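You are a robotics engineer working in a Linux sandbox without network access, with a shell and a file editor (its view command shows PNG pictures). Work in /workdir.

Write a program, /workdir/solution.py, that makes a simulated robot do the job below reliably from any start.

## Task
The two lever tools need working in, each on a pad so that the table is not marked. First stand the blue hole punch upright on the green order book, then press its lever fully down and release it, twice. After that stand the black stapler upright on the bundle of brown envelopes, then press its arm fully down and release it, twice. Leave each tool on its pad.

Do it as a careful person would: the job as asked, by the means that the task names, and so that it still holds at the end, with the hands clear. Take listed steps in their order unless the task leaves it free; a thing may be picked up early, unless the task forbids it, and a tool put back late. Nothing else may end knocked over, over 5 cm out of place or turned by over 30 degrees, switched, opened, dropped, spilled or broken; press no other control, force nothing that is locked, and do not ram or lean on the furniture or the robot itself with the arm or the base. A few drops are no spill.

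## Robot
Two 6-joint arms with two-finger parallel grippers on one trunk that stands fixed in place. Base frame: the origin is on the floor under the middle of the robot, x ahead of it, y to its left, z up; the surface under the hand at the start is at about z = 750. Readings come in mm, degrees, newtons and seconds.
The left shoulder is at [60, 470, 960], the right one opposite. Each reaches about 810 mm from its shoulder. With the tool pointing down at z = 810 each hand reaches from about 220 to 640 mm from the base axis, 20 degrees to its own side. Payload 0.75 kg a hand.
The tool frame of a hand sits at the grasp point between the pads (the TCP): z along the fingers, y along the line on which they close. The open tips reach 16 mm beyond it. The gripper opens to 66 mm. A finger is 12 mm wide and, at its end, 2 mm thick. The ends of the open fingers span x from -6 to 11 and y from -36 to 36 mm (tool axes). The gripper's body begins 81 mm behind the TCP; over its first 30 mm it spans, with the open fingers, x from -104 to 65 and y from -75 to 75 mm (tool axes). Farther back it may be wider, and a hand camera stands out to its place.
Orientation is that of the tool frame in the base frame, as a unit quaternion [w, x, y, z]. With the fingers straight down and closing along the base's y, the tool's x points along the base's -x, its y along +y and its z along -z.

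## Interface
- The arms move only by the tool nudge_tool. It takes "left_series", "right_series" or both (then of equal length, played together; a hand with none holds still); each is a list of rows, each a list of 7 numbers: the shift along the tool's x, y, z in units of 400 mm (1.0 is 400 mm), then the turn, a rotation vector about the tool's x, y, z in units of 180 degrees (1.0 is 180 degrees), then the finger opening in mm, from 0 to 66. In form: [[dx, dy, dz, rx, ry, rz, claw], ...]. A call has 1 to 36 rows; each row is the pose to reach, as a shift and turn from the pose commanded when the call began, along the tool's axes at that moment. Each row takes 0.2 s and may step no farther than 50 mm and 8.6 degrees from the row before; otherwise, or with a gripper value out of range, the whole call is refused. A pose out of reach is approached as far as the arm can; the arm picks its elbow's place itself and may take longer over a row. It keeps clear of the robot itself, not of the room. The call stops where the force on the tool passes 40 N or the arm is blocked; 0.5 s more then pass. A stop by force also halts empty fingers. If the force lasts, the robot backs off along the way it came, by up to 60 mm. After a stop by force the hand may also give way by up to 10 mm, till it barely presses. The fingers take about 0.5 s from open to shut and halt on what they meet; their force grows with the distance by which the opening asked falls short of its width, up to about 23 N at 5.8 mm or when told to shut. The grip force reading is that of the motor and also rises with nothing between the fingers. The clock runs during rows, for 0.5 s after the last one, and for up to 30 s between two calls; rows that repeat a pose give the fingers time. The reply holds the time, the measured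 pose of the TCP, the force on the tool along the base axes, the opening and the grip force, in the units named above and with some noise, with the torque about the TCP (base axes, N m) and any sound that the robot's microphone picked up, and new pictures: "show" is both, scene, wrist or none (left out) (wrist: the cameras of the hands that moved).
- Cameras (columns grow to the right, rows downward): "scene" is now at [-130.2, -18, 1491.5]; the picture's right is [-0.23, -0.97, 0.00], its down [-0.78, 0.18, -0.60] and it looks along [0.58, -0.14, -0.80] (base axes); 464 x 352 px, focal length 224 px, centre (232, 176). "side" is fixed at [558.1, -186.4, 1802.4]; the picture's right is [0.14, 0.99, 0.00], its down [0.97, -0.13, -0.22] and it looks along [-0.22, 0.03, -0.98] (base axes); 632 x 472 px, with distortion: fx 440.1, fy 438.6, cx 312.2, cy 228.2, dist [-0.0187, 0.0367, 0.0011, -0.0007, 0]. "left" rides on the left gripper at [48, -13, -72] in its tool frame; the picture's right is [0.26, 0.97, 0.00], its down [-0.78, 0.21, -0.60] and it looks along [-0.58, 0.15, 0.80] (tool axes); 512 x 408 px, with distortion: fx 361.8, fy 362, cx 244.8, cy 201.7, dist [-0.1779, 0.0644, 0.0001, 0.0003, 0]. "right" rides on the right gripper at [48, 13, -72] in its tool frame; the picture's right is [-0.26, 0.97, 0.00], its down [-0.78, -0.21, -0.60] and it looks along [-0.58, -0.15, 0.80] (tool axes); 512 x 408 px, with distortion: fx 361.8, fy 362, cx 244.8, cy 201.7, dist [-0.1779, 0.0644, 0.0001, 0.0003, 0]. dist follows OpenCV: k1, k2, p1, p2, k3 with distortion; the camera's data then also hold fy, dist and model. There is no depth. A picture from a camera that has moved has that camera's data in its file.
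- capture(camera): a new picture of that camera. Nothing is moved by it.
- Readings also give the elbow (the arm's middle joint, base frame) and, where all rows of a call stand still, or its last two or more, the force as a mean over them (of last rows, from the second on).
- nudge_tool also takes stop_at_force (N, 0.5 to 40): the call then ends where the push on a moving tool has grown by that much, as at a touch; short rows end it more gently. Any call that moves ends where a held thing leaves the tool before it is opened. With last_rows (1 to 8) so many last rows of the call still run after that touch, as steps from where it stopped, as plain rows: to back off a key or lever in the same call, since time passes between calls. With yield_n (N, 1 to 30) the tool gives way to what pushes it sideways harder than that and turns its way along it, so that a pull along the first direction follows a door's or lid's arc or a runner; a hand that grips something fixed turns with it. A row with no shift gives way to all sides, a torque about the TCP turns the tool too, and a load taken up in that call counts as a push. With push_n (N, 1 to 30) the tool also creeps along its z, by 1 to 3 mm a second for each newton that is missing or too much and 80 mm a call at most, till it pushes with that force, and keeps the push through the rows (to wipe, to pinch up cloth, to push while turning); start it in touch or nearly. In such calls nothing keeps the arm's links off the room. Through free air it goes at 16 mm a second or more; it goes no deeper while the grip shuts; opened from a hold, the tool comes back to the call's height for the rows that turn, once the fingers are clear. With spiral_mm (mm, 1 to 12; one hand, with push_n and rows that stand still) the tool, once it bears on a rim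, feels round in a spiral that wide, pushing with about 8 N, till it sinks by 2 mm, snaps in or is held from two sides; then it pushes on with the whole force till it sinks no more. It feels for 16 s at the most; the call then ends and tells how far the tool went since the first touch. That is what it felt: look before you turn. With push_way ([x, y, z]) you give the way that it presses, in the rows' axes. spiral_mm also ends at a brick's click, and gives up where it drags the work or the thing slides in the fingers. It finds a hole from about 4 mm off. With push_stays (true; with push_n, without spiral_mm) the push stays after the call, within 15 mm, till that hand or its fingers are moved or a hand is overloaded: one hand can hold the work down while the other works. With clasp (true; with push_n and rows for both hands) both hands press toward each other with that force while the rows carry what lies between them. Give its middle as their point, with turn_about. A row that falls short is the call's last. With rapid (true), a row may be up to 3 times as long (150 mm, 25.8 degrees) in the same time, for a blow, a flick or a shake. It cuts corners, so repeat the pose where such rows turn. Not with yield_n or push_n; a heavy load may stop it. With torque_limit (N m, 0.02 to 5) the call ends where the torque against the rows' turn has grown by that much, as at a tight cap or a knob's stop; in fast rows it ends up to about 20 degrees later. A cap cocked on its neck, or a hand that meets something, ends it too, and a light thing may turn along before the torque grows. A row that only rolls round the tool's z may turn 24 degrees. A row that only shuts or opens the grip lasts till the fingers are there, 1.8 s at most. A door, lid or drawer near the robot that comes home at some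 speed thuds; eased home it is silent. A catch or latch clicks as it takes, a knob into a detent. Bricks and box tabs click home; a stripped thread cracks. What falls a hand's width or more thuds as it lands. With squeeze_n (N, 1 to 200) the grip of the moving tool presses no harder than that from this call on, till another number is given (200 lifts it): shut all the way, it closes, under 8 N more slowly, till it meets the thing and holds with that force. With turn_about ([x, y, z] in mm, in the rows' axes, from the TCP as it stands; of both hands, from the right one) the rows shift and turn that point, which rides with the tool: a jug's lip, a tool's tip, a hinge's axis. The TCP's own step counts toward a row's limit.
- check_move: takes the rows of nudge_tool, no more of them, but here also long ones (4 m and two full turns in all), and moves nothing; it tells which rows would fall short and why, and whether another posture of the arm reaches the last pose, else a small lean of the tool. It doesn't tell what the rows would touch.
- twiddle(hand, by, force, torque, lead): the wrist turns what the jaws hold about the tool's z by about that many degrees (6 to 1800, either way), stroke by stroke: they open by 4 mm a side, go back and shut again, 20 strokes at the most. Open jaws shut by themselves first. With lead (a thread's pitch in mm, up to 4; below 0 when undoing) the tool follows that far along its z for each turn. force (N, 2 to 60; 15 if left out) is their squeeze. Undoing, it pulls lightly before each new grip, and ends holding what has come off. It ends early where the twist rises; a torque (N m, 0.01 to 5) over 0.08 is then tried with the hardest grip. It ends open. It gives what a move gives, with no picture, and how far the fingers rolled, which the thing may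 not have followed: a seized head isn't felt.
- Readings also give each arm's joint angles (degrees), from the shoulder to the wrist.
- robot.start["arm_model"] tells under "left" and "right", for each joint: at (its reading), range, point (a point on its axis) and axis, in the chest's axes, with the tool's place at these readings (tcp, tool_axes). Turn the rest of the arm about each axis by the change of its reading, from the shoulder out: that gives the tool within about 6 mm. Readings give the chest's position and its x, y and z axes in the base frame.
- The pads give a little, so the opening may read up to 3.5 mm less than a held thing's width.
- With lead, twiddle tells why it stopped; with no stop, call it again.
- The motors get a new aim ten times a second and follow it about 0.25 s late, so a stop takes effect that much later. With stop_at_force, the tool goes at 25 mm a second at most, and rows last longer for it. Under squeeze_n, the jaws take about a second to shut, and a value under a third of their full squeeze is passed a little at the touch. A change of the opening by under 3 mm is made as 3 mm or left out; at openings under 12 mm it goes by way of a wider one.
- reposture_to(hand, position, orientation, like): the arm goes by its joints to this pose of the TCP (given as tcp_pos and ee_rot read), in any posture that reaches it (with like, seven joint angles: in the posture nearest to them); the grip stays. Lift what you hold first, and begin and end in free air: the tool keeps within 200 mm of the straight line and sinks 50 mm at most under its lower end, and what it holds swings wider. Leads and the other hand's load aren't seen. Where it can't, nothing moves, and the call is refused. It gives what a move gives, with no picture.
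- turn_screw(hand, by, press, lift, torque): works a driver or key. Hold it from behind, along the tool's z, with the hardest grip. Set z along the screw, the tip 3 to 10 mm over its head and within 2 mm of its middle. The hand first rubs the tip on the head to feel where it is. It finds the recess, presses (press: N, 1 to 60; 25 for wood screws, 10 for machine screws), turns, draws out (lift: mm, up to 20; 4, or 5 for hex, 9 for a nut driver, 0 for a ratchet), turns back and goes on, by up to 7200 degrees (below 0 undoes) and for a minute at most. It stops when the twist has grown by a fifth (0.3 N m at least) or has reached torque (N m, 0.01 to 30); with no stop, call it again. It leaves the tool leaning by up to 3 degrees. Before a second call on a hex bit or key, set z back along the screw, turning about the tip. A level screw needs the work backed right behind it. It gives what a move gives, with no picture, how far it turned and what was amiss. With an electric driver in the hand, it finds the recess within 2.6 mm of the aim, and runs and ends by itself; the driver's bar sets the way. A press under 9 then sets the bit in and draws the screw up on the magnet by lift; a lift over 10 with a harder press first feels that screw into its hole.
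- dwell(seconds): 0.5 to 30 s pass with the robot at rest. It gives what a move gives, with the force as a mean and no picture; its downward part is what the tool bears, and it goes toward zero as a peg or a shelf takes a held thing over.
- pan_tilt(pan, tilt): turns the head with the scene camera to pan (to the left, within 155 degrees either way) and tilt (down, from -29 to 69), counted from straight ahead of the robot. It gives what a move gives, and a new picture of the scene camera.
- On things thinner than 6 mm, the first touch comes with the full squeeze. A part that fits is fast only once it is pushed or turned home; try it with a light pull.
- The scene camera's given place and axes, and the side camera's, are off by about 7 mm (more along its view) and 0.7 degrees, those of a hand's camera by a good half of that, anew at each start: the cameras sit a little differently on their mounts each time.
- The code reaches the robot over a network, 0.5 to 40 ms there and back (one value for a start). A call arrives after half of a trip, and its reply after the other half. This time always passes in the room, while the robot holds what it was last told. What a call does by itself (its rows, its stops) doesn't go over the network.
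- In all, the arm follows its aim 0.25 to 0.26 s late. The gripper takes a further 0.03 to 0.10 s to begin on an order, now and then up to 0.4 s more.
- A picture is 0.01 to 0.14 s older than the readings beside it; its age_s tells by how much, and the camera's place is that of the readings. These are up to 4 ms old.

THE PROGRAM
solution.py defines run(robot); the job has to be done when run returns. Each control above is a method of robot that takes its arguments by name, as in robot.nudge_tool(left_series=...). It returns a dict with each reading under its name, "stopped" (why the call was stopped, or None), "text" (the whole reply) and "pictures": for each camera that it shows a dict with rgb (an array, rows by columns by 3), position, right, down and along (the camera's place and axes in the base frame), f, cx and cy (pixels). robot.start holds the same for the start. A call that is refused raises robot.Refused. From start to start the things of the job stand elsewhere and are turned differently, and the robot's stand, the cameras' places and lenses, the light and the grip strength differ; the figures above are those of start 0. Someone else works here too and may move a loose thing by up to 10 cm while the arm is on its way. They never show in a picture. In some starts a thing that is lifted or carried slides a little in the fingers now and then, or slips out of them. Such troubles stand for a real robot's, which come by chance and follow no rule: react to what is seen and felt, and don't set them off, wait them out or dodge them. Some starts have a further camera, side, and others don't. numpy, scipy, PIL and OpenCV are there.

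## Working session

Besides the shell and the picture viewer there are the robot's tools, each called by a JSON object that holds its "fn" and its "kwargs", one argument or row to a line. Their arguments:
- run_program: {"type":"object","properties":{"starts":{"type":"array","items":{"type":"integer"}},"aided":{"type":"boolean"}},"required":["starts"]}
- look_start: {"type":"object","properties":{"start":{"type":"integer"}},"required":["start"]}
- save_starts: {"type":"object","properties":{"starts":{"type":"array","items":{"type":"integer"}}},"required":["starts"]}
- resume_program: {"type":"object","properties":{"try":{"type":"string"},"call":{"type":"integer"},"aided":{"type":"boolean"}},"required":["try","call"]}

Start 0 reads:
clock: 0.0
left_tcp_pos: [288.9, -23.3, 1005.6]
left_ee_rot: [-0.003, 0.001, 1.0, 0.007]
left_force: [1.3, -1.9, 0.9]
left_ft_torque: [0.04, 0.03, -0.01]
left_gripper_width: 65.9
left_grasp_force: 0.0
left_joint angles: [65.1, 46.3, 0.0, 28.1, 0.1, 106.6, 64.9]
left_elbow: [169.0, 235.9, 1124.1]
right_tcp_pos: [358.4, -379.2, 1088.9]
right_ee_rot: [-0.003, -0.001, 1.0, -0.002]
right_force: [-0.3, -0.3, 0.0]
right_ft_torque: [-0.03, -0.02, 0.0]
right_gripper_width: 65.9
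right_grasp_force: 0.1
right_joint angles: [16.9, -8.5, 0.0, 94.1, 0.0, 94.9, 16.8]
right_elbow: [73.8, -465.9, 1266.0]
chest position: [-0.1, -0.0, 959.9]
chest axes: [[1.0, -0.0002, 0.0], [0.0002, 1.0, 0.0], [0.0, 0.0, 1.0]]
head pan, tilt: [-13.2, 53.1]
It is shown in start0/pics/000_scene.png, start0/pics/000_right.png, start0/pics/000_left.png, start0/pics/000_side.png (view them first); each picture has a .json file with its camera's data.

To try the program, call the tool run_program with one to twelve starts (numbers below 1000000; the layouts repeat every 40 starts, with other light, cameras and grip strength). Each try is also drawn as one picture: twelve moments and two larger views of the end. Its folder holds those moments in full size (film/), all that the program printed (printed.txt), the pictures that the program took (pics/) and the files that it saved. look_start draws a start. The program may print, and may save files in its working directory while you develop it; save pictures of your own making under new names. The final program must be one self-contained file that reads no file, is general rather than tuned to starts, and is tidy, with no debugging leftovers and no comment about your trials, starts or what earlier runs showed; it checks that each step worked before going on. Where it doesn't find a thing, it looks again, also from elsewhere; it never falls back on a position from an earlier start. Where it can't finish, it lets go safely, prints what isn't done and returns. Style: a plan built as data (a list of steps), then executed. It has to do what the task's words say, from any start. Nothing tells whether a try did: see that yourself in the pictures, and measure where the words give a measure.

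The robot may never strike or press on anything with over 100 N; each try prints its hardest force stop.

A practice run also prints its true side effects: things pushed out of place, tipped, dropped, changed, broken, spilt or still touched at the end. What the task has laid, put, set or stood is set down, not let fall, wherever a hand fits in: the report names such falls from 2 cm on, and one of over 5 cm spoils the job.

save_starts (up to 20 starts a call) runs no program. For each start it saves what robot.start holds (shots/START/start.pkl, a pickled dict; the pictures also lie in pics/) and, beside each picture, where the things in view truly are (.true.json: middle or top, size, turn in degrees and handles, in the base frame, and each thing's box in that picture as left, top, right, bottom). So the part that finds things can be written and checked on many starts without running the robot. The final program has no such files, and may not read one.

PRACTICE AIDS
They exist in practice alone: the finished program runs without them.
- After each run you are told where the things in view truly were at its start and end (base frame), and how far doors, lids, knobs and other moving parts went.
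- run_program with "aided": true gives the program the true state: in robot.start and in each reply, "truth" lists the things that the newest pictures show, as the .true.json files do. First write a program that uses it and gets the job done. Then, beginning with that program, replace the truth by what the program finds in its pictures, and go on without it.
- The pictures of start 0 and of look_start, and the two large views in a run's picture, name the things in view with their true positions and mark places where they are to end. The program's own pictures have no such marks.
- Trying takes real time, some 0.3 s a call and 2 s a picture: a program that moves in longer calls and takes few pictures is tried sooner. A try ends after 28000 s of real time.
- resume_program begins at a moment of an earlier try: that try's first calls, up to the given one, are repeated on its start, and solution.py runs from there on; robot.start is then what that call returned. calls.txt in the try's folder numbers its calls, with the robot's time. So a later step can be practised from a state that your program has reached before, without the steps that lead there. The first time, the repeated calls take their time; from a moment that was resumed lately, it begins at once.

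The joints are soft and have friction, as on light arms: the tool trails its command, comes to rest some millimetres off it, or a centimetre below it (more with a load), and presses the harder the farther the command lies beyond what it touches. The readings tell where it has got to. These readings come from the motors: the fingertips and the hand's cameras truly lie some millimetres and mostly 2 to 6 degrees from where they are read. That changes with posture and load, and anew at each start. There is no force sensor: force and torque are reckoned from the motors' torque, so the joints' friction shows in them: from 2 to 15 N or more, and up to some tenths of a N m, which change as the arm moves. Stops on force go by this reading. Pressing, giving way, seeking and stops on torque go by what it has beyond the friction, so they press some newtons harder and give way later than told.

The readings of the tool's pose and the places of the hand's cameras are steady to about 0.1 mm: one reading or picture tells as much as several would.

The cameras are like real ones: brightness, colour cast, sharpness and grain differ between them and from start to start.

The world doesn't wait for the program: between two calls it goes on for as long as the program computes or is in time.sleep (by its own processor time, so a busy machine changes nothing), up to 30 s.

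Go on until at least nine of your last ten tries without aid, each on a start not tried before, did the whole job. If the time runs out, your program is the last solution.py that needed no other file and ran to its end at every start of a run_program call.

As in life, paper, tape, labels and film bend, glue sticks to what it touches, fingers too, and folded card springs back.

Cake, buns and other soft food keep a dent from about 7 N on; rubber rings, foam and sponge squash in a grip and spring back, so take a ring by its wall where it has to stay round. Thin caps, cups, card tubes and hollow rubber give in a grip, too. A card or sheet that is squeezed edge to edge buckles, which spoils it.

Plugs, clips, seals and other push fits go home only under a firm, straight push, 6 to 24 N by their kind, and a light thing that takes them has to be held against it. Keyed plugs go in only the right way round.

```bash
cd /workdir; ls -laR . | head -50; nproc; free -g; python3 -c "import cv2, scipy, numpy; print(cv2.__version__, scipy.__version__, numpy.__version__)"; pip list 2>/dev/null
```

```text
.:
total 16
drwxr-xr-x  4 agent agent 4096 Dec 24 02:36 .
drwxr-xr-x 22 root  root  4096 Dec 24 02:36 ..
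drwxr-xr-x  2 agent agent 4096 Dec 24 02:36 pics
drwxr-xr-x  3 agent agent 4096 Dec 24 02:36 start0

./pics:
total 8
drwxr-xr-x 2 agent agent 4096 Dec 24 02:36 .
drwxr-xr-x 4 agent agent 4096 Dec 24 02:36 ..

./start0:
total 12
drwxr-xr-x 3 agent agent 4096 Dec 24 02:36 .
drwxr-xr-x 4 agent agent 4096 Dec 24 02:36 ..
drwxr-xr-x 2 agent agent 4096 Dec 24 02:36 pics

./start0/pics:
total 1172
drwxr-xr-x 2 agent agent   4096 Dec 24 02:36 .
drwxr-xr-x 3 agent agent   4096 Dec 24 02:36 ..
-rw-r--r-- 1 agent agent    274 Jan  1  1970 000_left.json
-rw-r--r-- 1 agent agent 292739 Jan  1  1970 000_left.png
-rw-r--r-- 1 agent agent    274 Jan  1  1970 000_right.json
-rw-r--r-- 1 agent agent 261042 Jan  1  1970 000_right.png
-rw-r--r-- 1 agent agent    198 Jan  1  1970 000_scene.json
-rw-r--r-- 1 agent agent 222927 Jan  1  1970 000_scene.png
-rw-r--r-- 1 agent agent    274 Jan  1  1970 000_side.json
-rw-r--r-- 1 agent agent 389891 Jan  1  1970 000_side.png
2
               total        used        free      shared  buff/cache   available
Mem:               3           0           3           0           0           3
Swap:              0           0           0
4.12.0 1.16.1 2.3.5
```

View /workdir/start0/pics/000_scene.png

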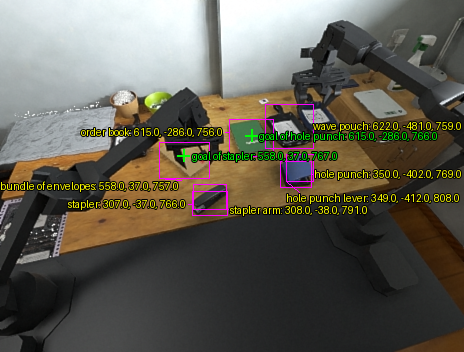

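View /workdir/start0/pics/000_side.png

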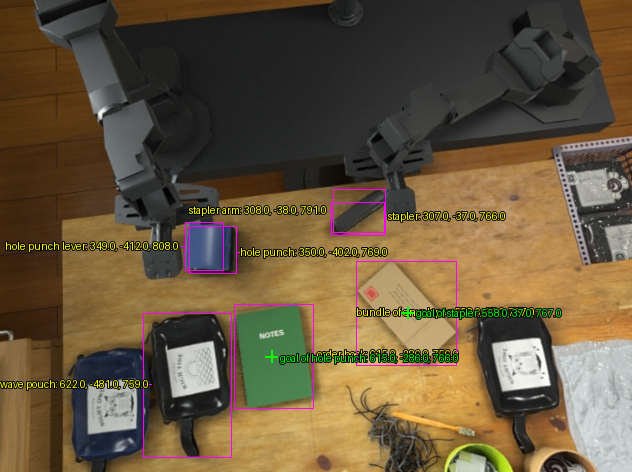

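View /workdir/start0/pics/000_left.png

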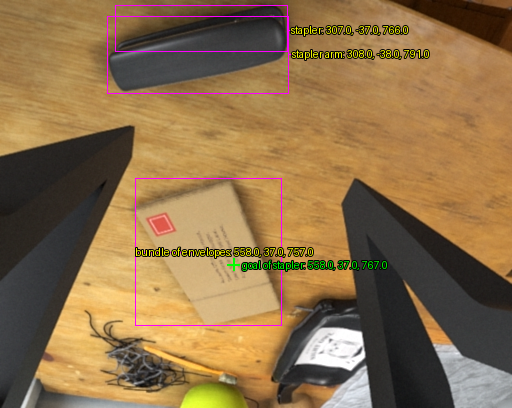

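View /workdir/start0/pics/000_right.png

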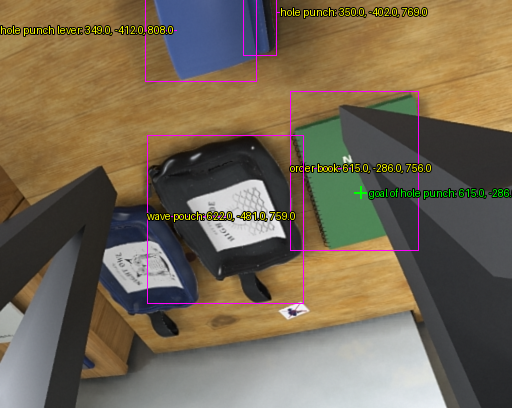

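{"fn": "save_starts", "kwargs": {
  "starts": [0,1,2,3,4,5,6,7,8,9,10,11,12,13,14,15,16,17,18,19]
}}

```text
shots/0: start.pkl, pics/000_scene.true.json, pics/000_right.true.json, pics/000_left.true.json, pics/000_side.true.json
shots/1: start.pkl, pics/000_scene.true.json, pics/000_right.true.json, pics/000_left.true.json, pics/000_side.true.json
shots/2: start.pkl, pics/000_scene.true.json, pics/000_right.true.json, pics/000_left.true.json, pics/000_side.true.json
shots/3: start.pkl, pics/000_scene.true.json, pics/000_right.true.json, pics/000_left.true.json, pics/000_side.true.json
shots/4: start.pkl, pics/000_scene.true.json, pics/000_right.true.json, pics/000_left.true.json, pics/000_side.true.json
shots/5: start.pkl, pics/000_scene.true.json, pics/000_right.true.json, pics/000_left.true.json, pics/000_side.true.json
shots/6: start.pkl, pics/000_scene.true.json, pics/000_right.true.json, pics/000_left.true.json, pics/000_side.true.json
shots/7: start.pkl, pics/000_scene.true.json, pics/000_right.true.json, pics/000_left.true.json, pics/000_side.true.json
shots/8: start.pkl, pics/000_scene.true.json, pics/000_right.true.json, pics/000_left.true.json, pics/000_side.true.json
shots/9: start.pkl, pics/000_scene.true.json, pics/000_right.true.json, pics/000_left.true.json, pics/000_side.true.json
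shots/10: start.pkl, pics/000_scene.true.json, pics/000_right.true.json, pics/000_left.true.json, pics/000_side.true.json
shots/11: start.pkl, pics/000_scene.true.json, pics/000_right.true.json, pics/000_left.true.json, pics/000_side.true.json
shots/12: start.pkl, pics/000_scene.true.json, pics/000_right.true.json, pics/000_left.true.json, pics/000_side.true.json
shots/13: start.pkl, pics/000_scene.true.json, pics/000_right.true.json, pics/000_left.true.json, pics/000_side.true.json
shots/14: start.pkl, pics/000_scene.true.json, pics/000_right.true.json, pics/000_left.true.json, pics/000_side.true.json
shots/15: start.pkl, pics/000_scene.true.json, pics/000_right.true.json, pics/000_left.true.json, pics/000_side.true.json
shots/16: start.pkl, pics/000_scene.true.json, pics/000_right.true.json, pics/000_left.true.json, pics/000_side.true.json
shots/17: start.pkl, pics/000_scene.true.json, pics/000_right.true.json, pics/000_left.true.json, pics/000_side.true.json
shots/18: start.pkl, pics/000_scene.true.json, pics/000_right.true.json, pics/000_left.true.json, pics/000_side.true.json
shots/19: start.pkl, pics/000_scene.true.json, pics/000_right.true.json, pics/000_left.true.json, pics/000_side.true.json
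```

```bash
cd /workdir; cat start0/pics/*.json; ls -R shots | head -40; python3 --version; which gcc g++ cc; python3 -c "help('modules')" 2>/dev/null | tail -80
```

```text
{"position": [240.5, -37.4, 1078.5], "right": [-0.2541, 0.9671, 0.0159], "down": [0.7805, 0.1953, 0.5939], "along": [0.5712, 0.1634, -0.8044], "f": 361.8, "cx": 244.8, "cy": 201.7, "fy": 362.0, "dist": [-0.1779, 0.0644, 0.0001, 0.0003, 0], "model": "radial", "age_s": 0.029}{"position": [310.5, -367.6, 1161.8], "right": [0.2543, 0.9671, -0.003], "down": [0.78, -0.2033, 0.5919], "along": [0.5718, -0.1529, -0.8061], "f": 361.8, "cx": 244.8, "cy": 201.7, "fy": 362.0, "dist": [-0.1779, 0.0644, 0.0001, 0.0003, 0], "model": "radial", "age_s": 0.041}{"position": [-130.2, -18.0, 1491.5], "right": [-0.2279, -0.9737, 0.0], "down": [-0.7787, 0.1823, -0.6003], "along": [0.5845, -0.1368, -0.7998], "f": 223.6, "cx": 232.0, "cy": 176.0, "age_s": 0.038}{"position": [558.1, -186.4, 1802.4], "right": [0.135, 0.9909, 0.0], "down": [0.9669, -0.1317, -0.2184], "along": [-0.2164, 0.0295, -0.9759], "f": 440.1, "cx": 312.2, "cy": 228.2, "fy": 438.6, "dist": [-0.0187, 0.0367, 0.0011, -0.0007, 0], "model": "radial", "age_s": 0.051}shots:
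0
1
10
11
12
13
14
15
16
17
18
19
2
3
4
5
6
7
8
9

shots/0:
pics
start.pkl

shots/0/pics:
000_left.json
000_left.png
000_left.true.json
000_right.json
000_right.png
000_right.true.json
000_scene.json
000_scene.png
000_scene.true.json
000_side.json
000_side.png
000_side.true.json

Python 3.13.15
__future__          _string             fileinput           resource
__hello__           _strptime           fnmatch             rlcompleter
__phello__          _struct             fractions           robot_link
_abc                _suggestions        fsspec              runpy
_aix_support        _symtable           ftplib              sched
_android_support    _sysconfig          functools           scipy
_apple_support      _sysconfigdata__linux_x86_64-linux-gnu gc                  secrets
_ast                _testbuffer         genericpath         select
_asyncio            _testcapi           getopt              selectors
_bisect             _testclinic         getpass             shelve
_blake2             _testclinic_limited gettext             shlex
_bz2                _testexternalinspection glfw                shutil
_codecs             _testimportmultiple glob                signal
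_codecs_cn          _testinternalcapi   graphlib            site
_codecs_hk          _testlimitedcapi    grp                 smtplib
_codecs_iso2022     _testmultiphase     gzip                socket
_codecs_jp          _testsinglephase    hashlib             socketserver
_codecs_kr          _thread             heapq               sqlite3
_codecs_tw          _threading_local    hmac                sre_compile
_collections        _tokenize           html                sre_constants
_collections_abc    _tracemalloc        http                sre_parse
_colorize           _typing             idlelib             ssl
_compat_pickle      _uuid               imaplib             stat
_compression        _warnings           importlib           statistics
_contextvars        _weakref            importlib_resources string
_csv                _weakrefset         inspect             stringprep
_ctypes             _xxtestfuzz         io                  struct
_ctypes_test        _zoneinfo           ipaddress           subprocess
_curses             abc                 itertools           symtable
_curses_panel       absl                json                sys
_datetime           antigravity         keyword             sysconfig
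_dbm                argparse            linecache           syslog
_decimal            array               locale              tabnanny
_elementtree        ast                 logging             tarfile
_functools          asyncio             lzma                tempfile
_gdbm               atexit              mailbox             termios
_hashlib            base64              marshal             test
_heapq              bdb                 math                textwrap
_imp                binascii            mimetypes           this
_interpchannels     bisect              mmap                threading
_interpqueues       builtins            modulefinder        time
_interpreters       bz2                 mujoco              timeit
_io                 cProfile            multiprocessing     tkinter
_ios_support        calendar            netrc               token
_json               cmath               ntpath              tokenize
_locale             cmd                 nturl2path          tomllib
_lsprof             code                numbers             trace
_lzma               codecs              numpy               traceback
_markupbase         codeop              opcode              tracemalloc
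_md5                collections         operator            tty
_multibytecodec     colorsys            optparse            turtle
_multiprocessing    compileall          os                  turtledemo
_opcode             concurrent          pathlib             types
_opcode_metadata    configparser        pdb                 typing
_operator           contextlib          pickle              typing_extensions
_osx_support        contextvars         pickletools         unicodedata
_pickle             copy                pkgutil             unittest
_posixshmem         copyreg             platform            urllib
_posixsubprocess    csv                 plistlib            uuid
_py_abc             ctypes              poplib              venv
_pydatetime         curses              posix               warnings
_pydecimal          cv2                 posixpath           wave
_pyio               dataclasses         pprint              weakref
_pylong             datetime            profile             webbrowser
_pyrepl             dbm                 pstats              wsgiref
_queue              decimal             pty                 xml
_random             difflib             pwd                 xmlrpc
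_sha1               dis                 py_compile          xxlimited
_sha2               doctest             pyclbr              xxlimited_35
_sha3               email               pydoc               xxsubtype
_signal             encodings           pydoc_data          zipapp
_sitebuiltins       ensurepip           pyexpat             zipfile
_socket             enum                queue               zipimport
_sqlite3            errno               quopri              zipp
_sre                etils               random              zlib
_ssl                faulthandler        re                  zoneinfo

Enter any module name to get more help.  Or, type "modules spam" to search
for modules whose name or summary contain the string "spam".
which: no gcc in (/usr/local/sbin:/usr/local/bin:/usr/sbin:/usr/bin:/sbin:/bin)
which: no g++ in (/usr/local/sbin:/usr/local/bin:/usr/sbin:/usr/bin:/sbin:/bin)
which: no cc in (/usr/local/sbin:/usr/local/bin:/usr/sbin:/usr/bin:/sbin:/bin)
```

```bash
cd /workdir; cat shots/0/pics/000_scene.true.json; echo; python3 -c "
import pickle
s=pickle.load(open('shots/0/start.pkl','rb'))
for k,v in s.items():
    if k=='pictures':
        for c,p in v.items(): print(c,{a:(b if a!='rgb' else b.shape) for a,b in p.items()})
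    else: print(k,':',v)
"
```

```text
{"time_s": 0.0, "things": [{"name": "hole punch", "centre": [350.0, -402.0, 769.0], "size": [115.0, 105.0, 38.0], "yaw": -7.0, "tilt": 0, "foot_top_z": [750.0, 788.0], "box": [280, 161, 311, 187]}, {"name": "order book", "centre": [615.0, -286.0, 756.0], "size": [155.0, 210.0, 13.0], "yaw": 92.0, "tilt": 0, "foot_top_z": [750.0, 763.0], "box": [229, 119, 273, 156]}, {"name": "hole punch lever", "centre": [349.0, -412.0, 808.0], "handles": [[345.0, -439.0, 822.0]], "moves": "turns", "axis": [0.99, -0.13, 0.0], "pivot": [354.0, -373.0, 784.0], "now": -0.0, "shut_open": [0.0, 16.0], "box": [286, 154, 313, 181]}, {"name": "stapler", "centre": [307.0, -37.0, 766.0], "size": [150.0, 38.0, 32.0], "yaw": -62.0, "tilt": 0, "foot_top_z": [750.0, 782.0], "box": [192, 191, 227, 215]}, {"name": "bundle of envelopes", "centre": [558.0, 37.0, 757.0], "size": [224.0, 114.0, 14.0], "yaw": -147.0, "tilt": 0, "foot_top_z": [750.0, 764.0], "box": [159, 142, 209, 178]}, {"name": "stapler arm", "centre": [308.0, -38.0, 791.0], "handles": [[288.0, -2.0, 806.0]], "moves": "turns", "axis": [-0.89, -0.46, 0.0], "pivot": [334.0, -89.0, 774.0], "now": -0.0, "shut_open": [0.0, 9.0], "box": [193, 184, 226, 209]}, {"name": "wave pouch", "centre": [622.0, -481.0, 759.0], "corners": [[804.0, -492.0, 762.0], [715.0, -396.0, 761.0], [505.0, -410.0, 762.0], [509.0, -556.0, 766.0]], "top_z": 780.0, "own_corners": [[505.0, -410.0, 762.0], [509.0, -556.0, 766.0], [552.0, -577.0, 762.0], [806.0, -468.0, 762.0]], "lies_open": 0.96, "box": [265, 104, 313, 148]}]}
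stopped : None
text : clock: 0.0
left_tcp_pos: [288.9, -23.3, 1005.6]
left_ee_rot: [-0.003, 0.001, 1.0, 0.007]
left_force: [1.3, -1.9, 0.9]
left_ft_torque: [0.04, 0.03, -0.01]
left_gripper_width: 65.9
left_grasp_force: 0.0
left_joint angles: [65.1, 46.3, 0.0, 28.1, 0.1, 106.6, 64.9]
left_elbow: [169.0, 235.9, 1124.1]
right_tcp_pos: [358.4, -379.2, 1088.9]
right_ee_rot: [-0.003, -0.001, 1.0, -0.002]
right_force: [-0.3, -0.3, 0.0]
right_ft_torque: [-0.03, -0.02, 0.0]
right_gripper_width: 65.9
right_grasp_force: 0.1
right_joint angles: [16.9, -8.5, 0.0, 94.1, 0.0, 94.9, 16.8]
right_elbow: [73.8, -465.9, 1266.0]
chest position: [-0.1, -0.0, 959.9]
chest axes: [[1.0, -0.0002, 0.0], [0.0002, 1.0, 0.0], [0.0, 0.0, 1.0]]
head pan, tilt: [-13.2, 53.1]
clock : 0.0
left_tcp_pos : [288.9, -23.3, 1005.6]
left_ee_rot : [-0.003, 0.001, 1.0, 0.007]
left_force : [1.3, -1.9, 0.9]
left_ft_torque : [0.04, 0.03, -0.01]
left_gripper_width : 65.9
left_grasp_force : 0.0
left_joint angles : [65.1, 46.3, 0.0, 28.1, 0.1, 106.6, 64.9]
left_elbow : [169.0, 235.9, 1124.1]
right_tcp_pos : [358.4, -379.2, 1088.9]
right_ee_rot : [-0.003, -0.001, 1.0, -0.002]
right_force : [-0.3, -0.3, 0.0]
right_ft_torque : [-0.03, -0.02, 0.0]
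right_gripper_width : 65.9
right_grasp_force : 0.1
right_joint angles : [16.9, -8.5, 0.0, 94.1, 0.0, 94.9, 16.8]
right_elbow : [73.8, -465.9, 1266.0]
chest position : [-0.1, -0.0, 959.9]
chest axes : [[1.0, -0.0002, 0.0], [0.0002, 1.0, 0.0], [0.0, 0.0, 1.0]]
head pan, tilt : [-13.2, 53.1]
scene {'position': array([-130.2,  -18. , 1491.5]), 'right': array([-0.2279, -0.9737,  0.    ]), 'down': array([-0.7787,  0.1823, -0.6003]), 'along': array([ 0.5845, -0.1368, -0.7998]), 'f': 223.6, 'cx': 232.0, 'cy': 176.0, 'age_s': 0.038, 'rgb': (352, 464, 3)}
right {'position': array([ 310.5, -367.6, 1161.8]), 'right': array([ 0.2543,  0.9671, -0.003 ]), 'down': array([ 0.78  , -0.2033,  0.5919]), 'along': array([ 0.5718, -0.1529, -0.8061]), 'f': 361.8, 'cx': 244.8, 'cy': 201.7, 'fy': 362.0, 'dist': array([-1.779e-01,  6.440e-02,  1.000e-04,  3.000e-04,  0.000e+00]), 'model': 'radial', 'age_s': 0.041, 'rgb': (408, 512, 3)}
left {'position': array([ 240.5,  -37.4, 1078.5]), 'right': array([-0.2541,  0.9671,  0.0159]), 'down': array([0.7805, 0.1953, 0.5939]), 'along': array([ 0.5712,  0.1634, -0.8044]), 'f': 361.8, 'cx': 244.8, 'cy': 201.7, 'fy': 362.0, 'dist': array([-1.779e-01,  6.440e-02,  1.000e-04,  3.000e-04,  0.000e+00]), 'model': 'radial', 'age_s': 0.029, 'rgb': (408, 512, 3)}
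side {'position': array([ 558.1, -186.4, 1802.4]), 'right': array([0.135 , 0.9909, 0.    ]), 'down': array([ 0.9669, -0.1317, -0.2184]), 'along': array([-0.2164,  0.0295, -0.9759]), 'f': 440.1, 'cx': 312.2, 'cy': 228.2, 'fy': 438.6, 'dist': array([-0.0187,  0.0367,  0.0011, -0.0007,  0.    ]), 'model': 'radial', 'age_s': 0.051, 'rgb': (472, 632, 3)}
arm_model : {'left': {'at': [65.07, 46.26, 0.0, 28.08, 0.13, 106.56, 64.94], 'range': [[-175.0, 175.0], [-104.0, 70.0], [0.0, 0.0], [2.0, 178.0], [-175.0, 175.0], [-105.0, 126.0], [-175.0, 175.0]], 'point': [[60.0, 470.0, -48.1], [60.0, 470.0, 0.0], [60.0, 470.0, 0.0], [168.7, 236.1, 164.4], [249.9, 61.5, 218.4], [290.4, -25.8, 245.4], [289.5, -24.5, 140.7]], 'axis': [[0.0, 0.0, -1.0], [0.9069, 0.4214, 0.0], [0.0, 0.0, 0.0], [0.9069, 0.4214, 0.0], [-0.4058, 0.8732, -0.27], [0.9071, 0.4209, -0.0021], [0.0085, -0.0132, 0.9999]], 'slides': [False, False, False, False, False, False, False], 'tcp': [288.8, -23.2, 45.7], 'tool_axes': [[-1.0, 0.0021, 0.0077], [0.0022, 0.9999, 0.0132], [-0.0077, 0.0132, -0.9999]]}, 'right': {'at': [16.95, -8.5, 0.0, 94.09, -0.03, 94.89, 16.82], 'range': [[-175.0, 175.0], [-104.0, 70.0], [0.0, 0.0], [2.0, 178.0], [-175.0, 175.0], [-105.0, 126.0], [-175.0, 175.0]], 'point': [[60.0, -470.0, -48.0], [60.0, -470.0, 0.0], [60.0, -470.0, 0.0], [73.9, -465.8, 305.5], [264.7, -407.6, 320.9], [360.0, -378.6, 328.6], [359.2, -378.9, 223.8]], 'axis': [[0.0, 0.0, 1.0], [-0.2915, 0.9566, 0.0], [0.0, 0.0, 0.0], [-0.2915, 0.9566, 0.0], [0.9537, 0.2907, 0.0769], [-0.2915, 0.9566, -0.0005], [-0.0078, -0.0029, -1.0]], 'slides': [False, False, False, False, False, False, False], 'tcp': [358.5, -379.1, 128.9], 'tool_axes': [[-1.0, -0.0015, 0.007], [-0.0015, 1.0, -0.0029], [-0.007, -0.0029, -1.0]]}}
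```

```bash
cd /workdir; mkdir -p dev; cat > dev/mont.py <<'E'
import sys,pickle,numpy as np,cv2
def mont(ims,cols,scale=1):
    h=max(i.shape[0] for i in ims); w=max(i.shape[1] for i in ims)
    rows=(len(ims)+cols-1)//cols
    M=np.zeros((rows*h,cols*w,3),np.uint8)
    for k,i in enumerate(ims):
        r,c=divmod(k,cols); M[r*h:r*h+i.shape[0],c*w:c*w+i.shape[1]]=i
    if scale!=1: M=cv2.resize(M,None,fx=scale,fy=scale,interpolation=cv2.INTER_AREA if scale<1 else cv2.INTER_CUBIC)
    return M
if __name__=='__main__':
    cam=sys.argv[1]; a,b=int(sys.argv[2]),int(sys.argv[3])
    ims=[]
    for s in range(a,b):
        d=pickle.load(open(f'shots/{s}/start.pkl','rb'))
        if cam not in d['pictures']: continue
        im=d['pictures'][cam]['rgb'][:,:,::-1].copy()
        cv2.putText(im,str(s),(5,20),0,0.7,(0,255,255),2); ims.append(im)
    cv2.imwrite(sys.argv[4],mont(ims,int(sys.argv[5])))
E
python3 dev/mont.py scene 0 12 dev/m1.png 4; python3 dev/mont.py side 0 9 dev/m2.png 3
```

```text
(no output)
```

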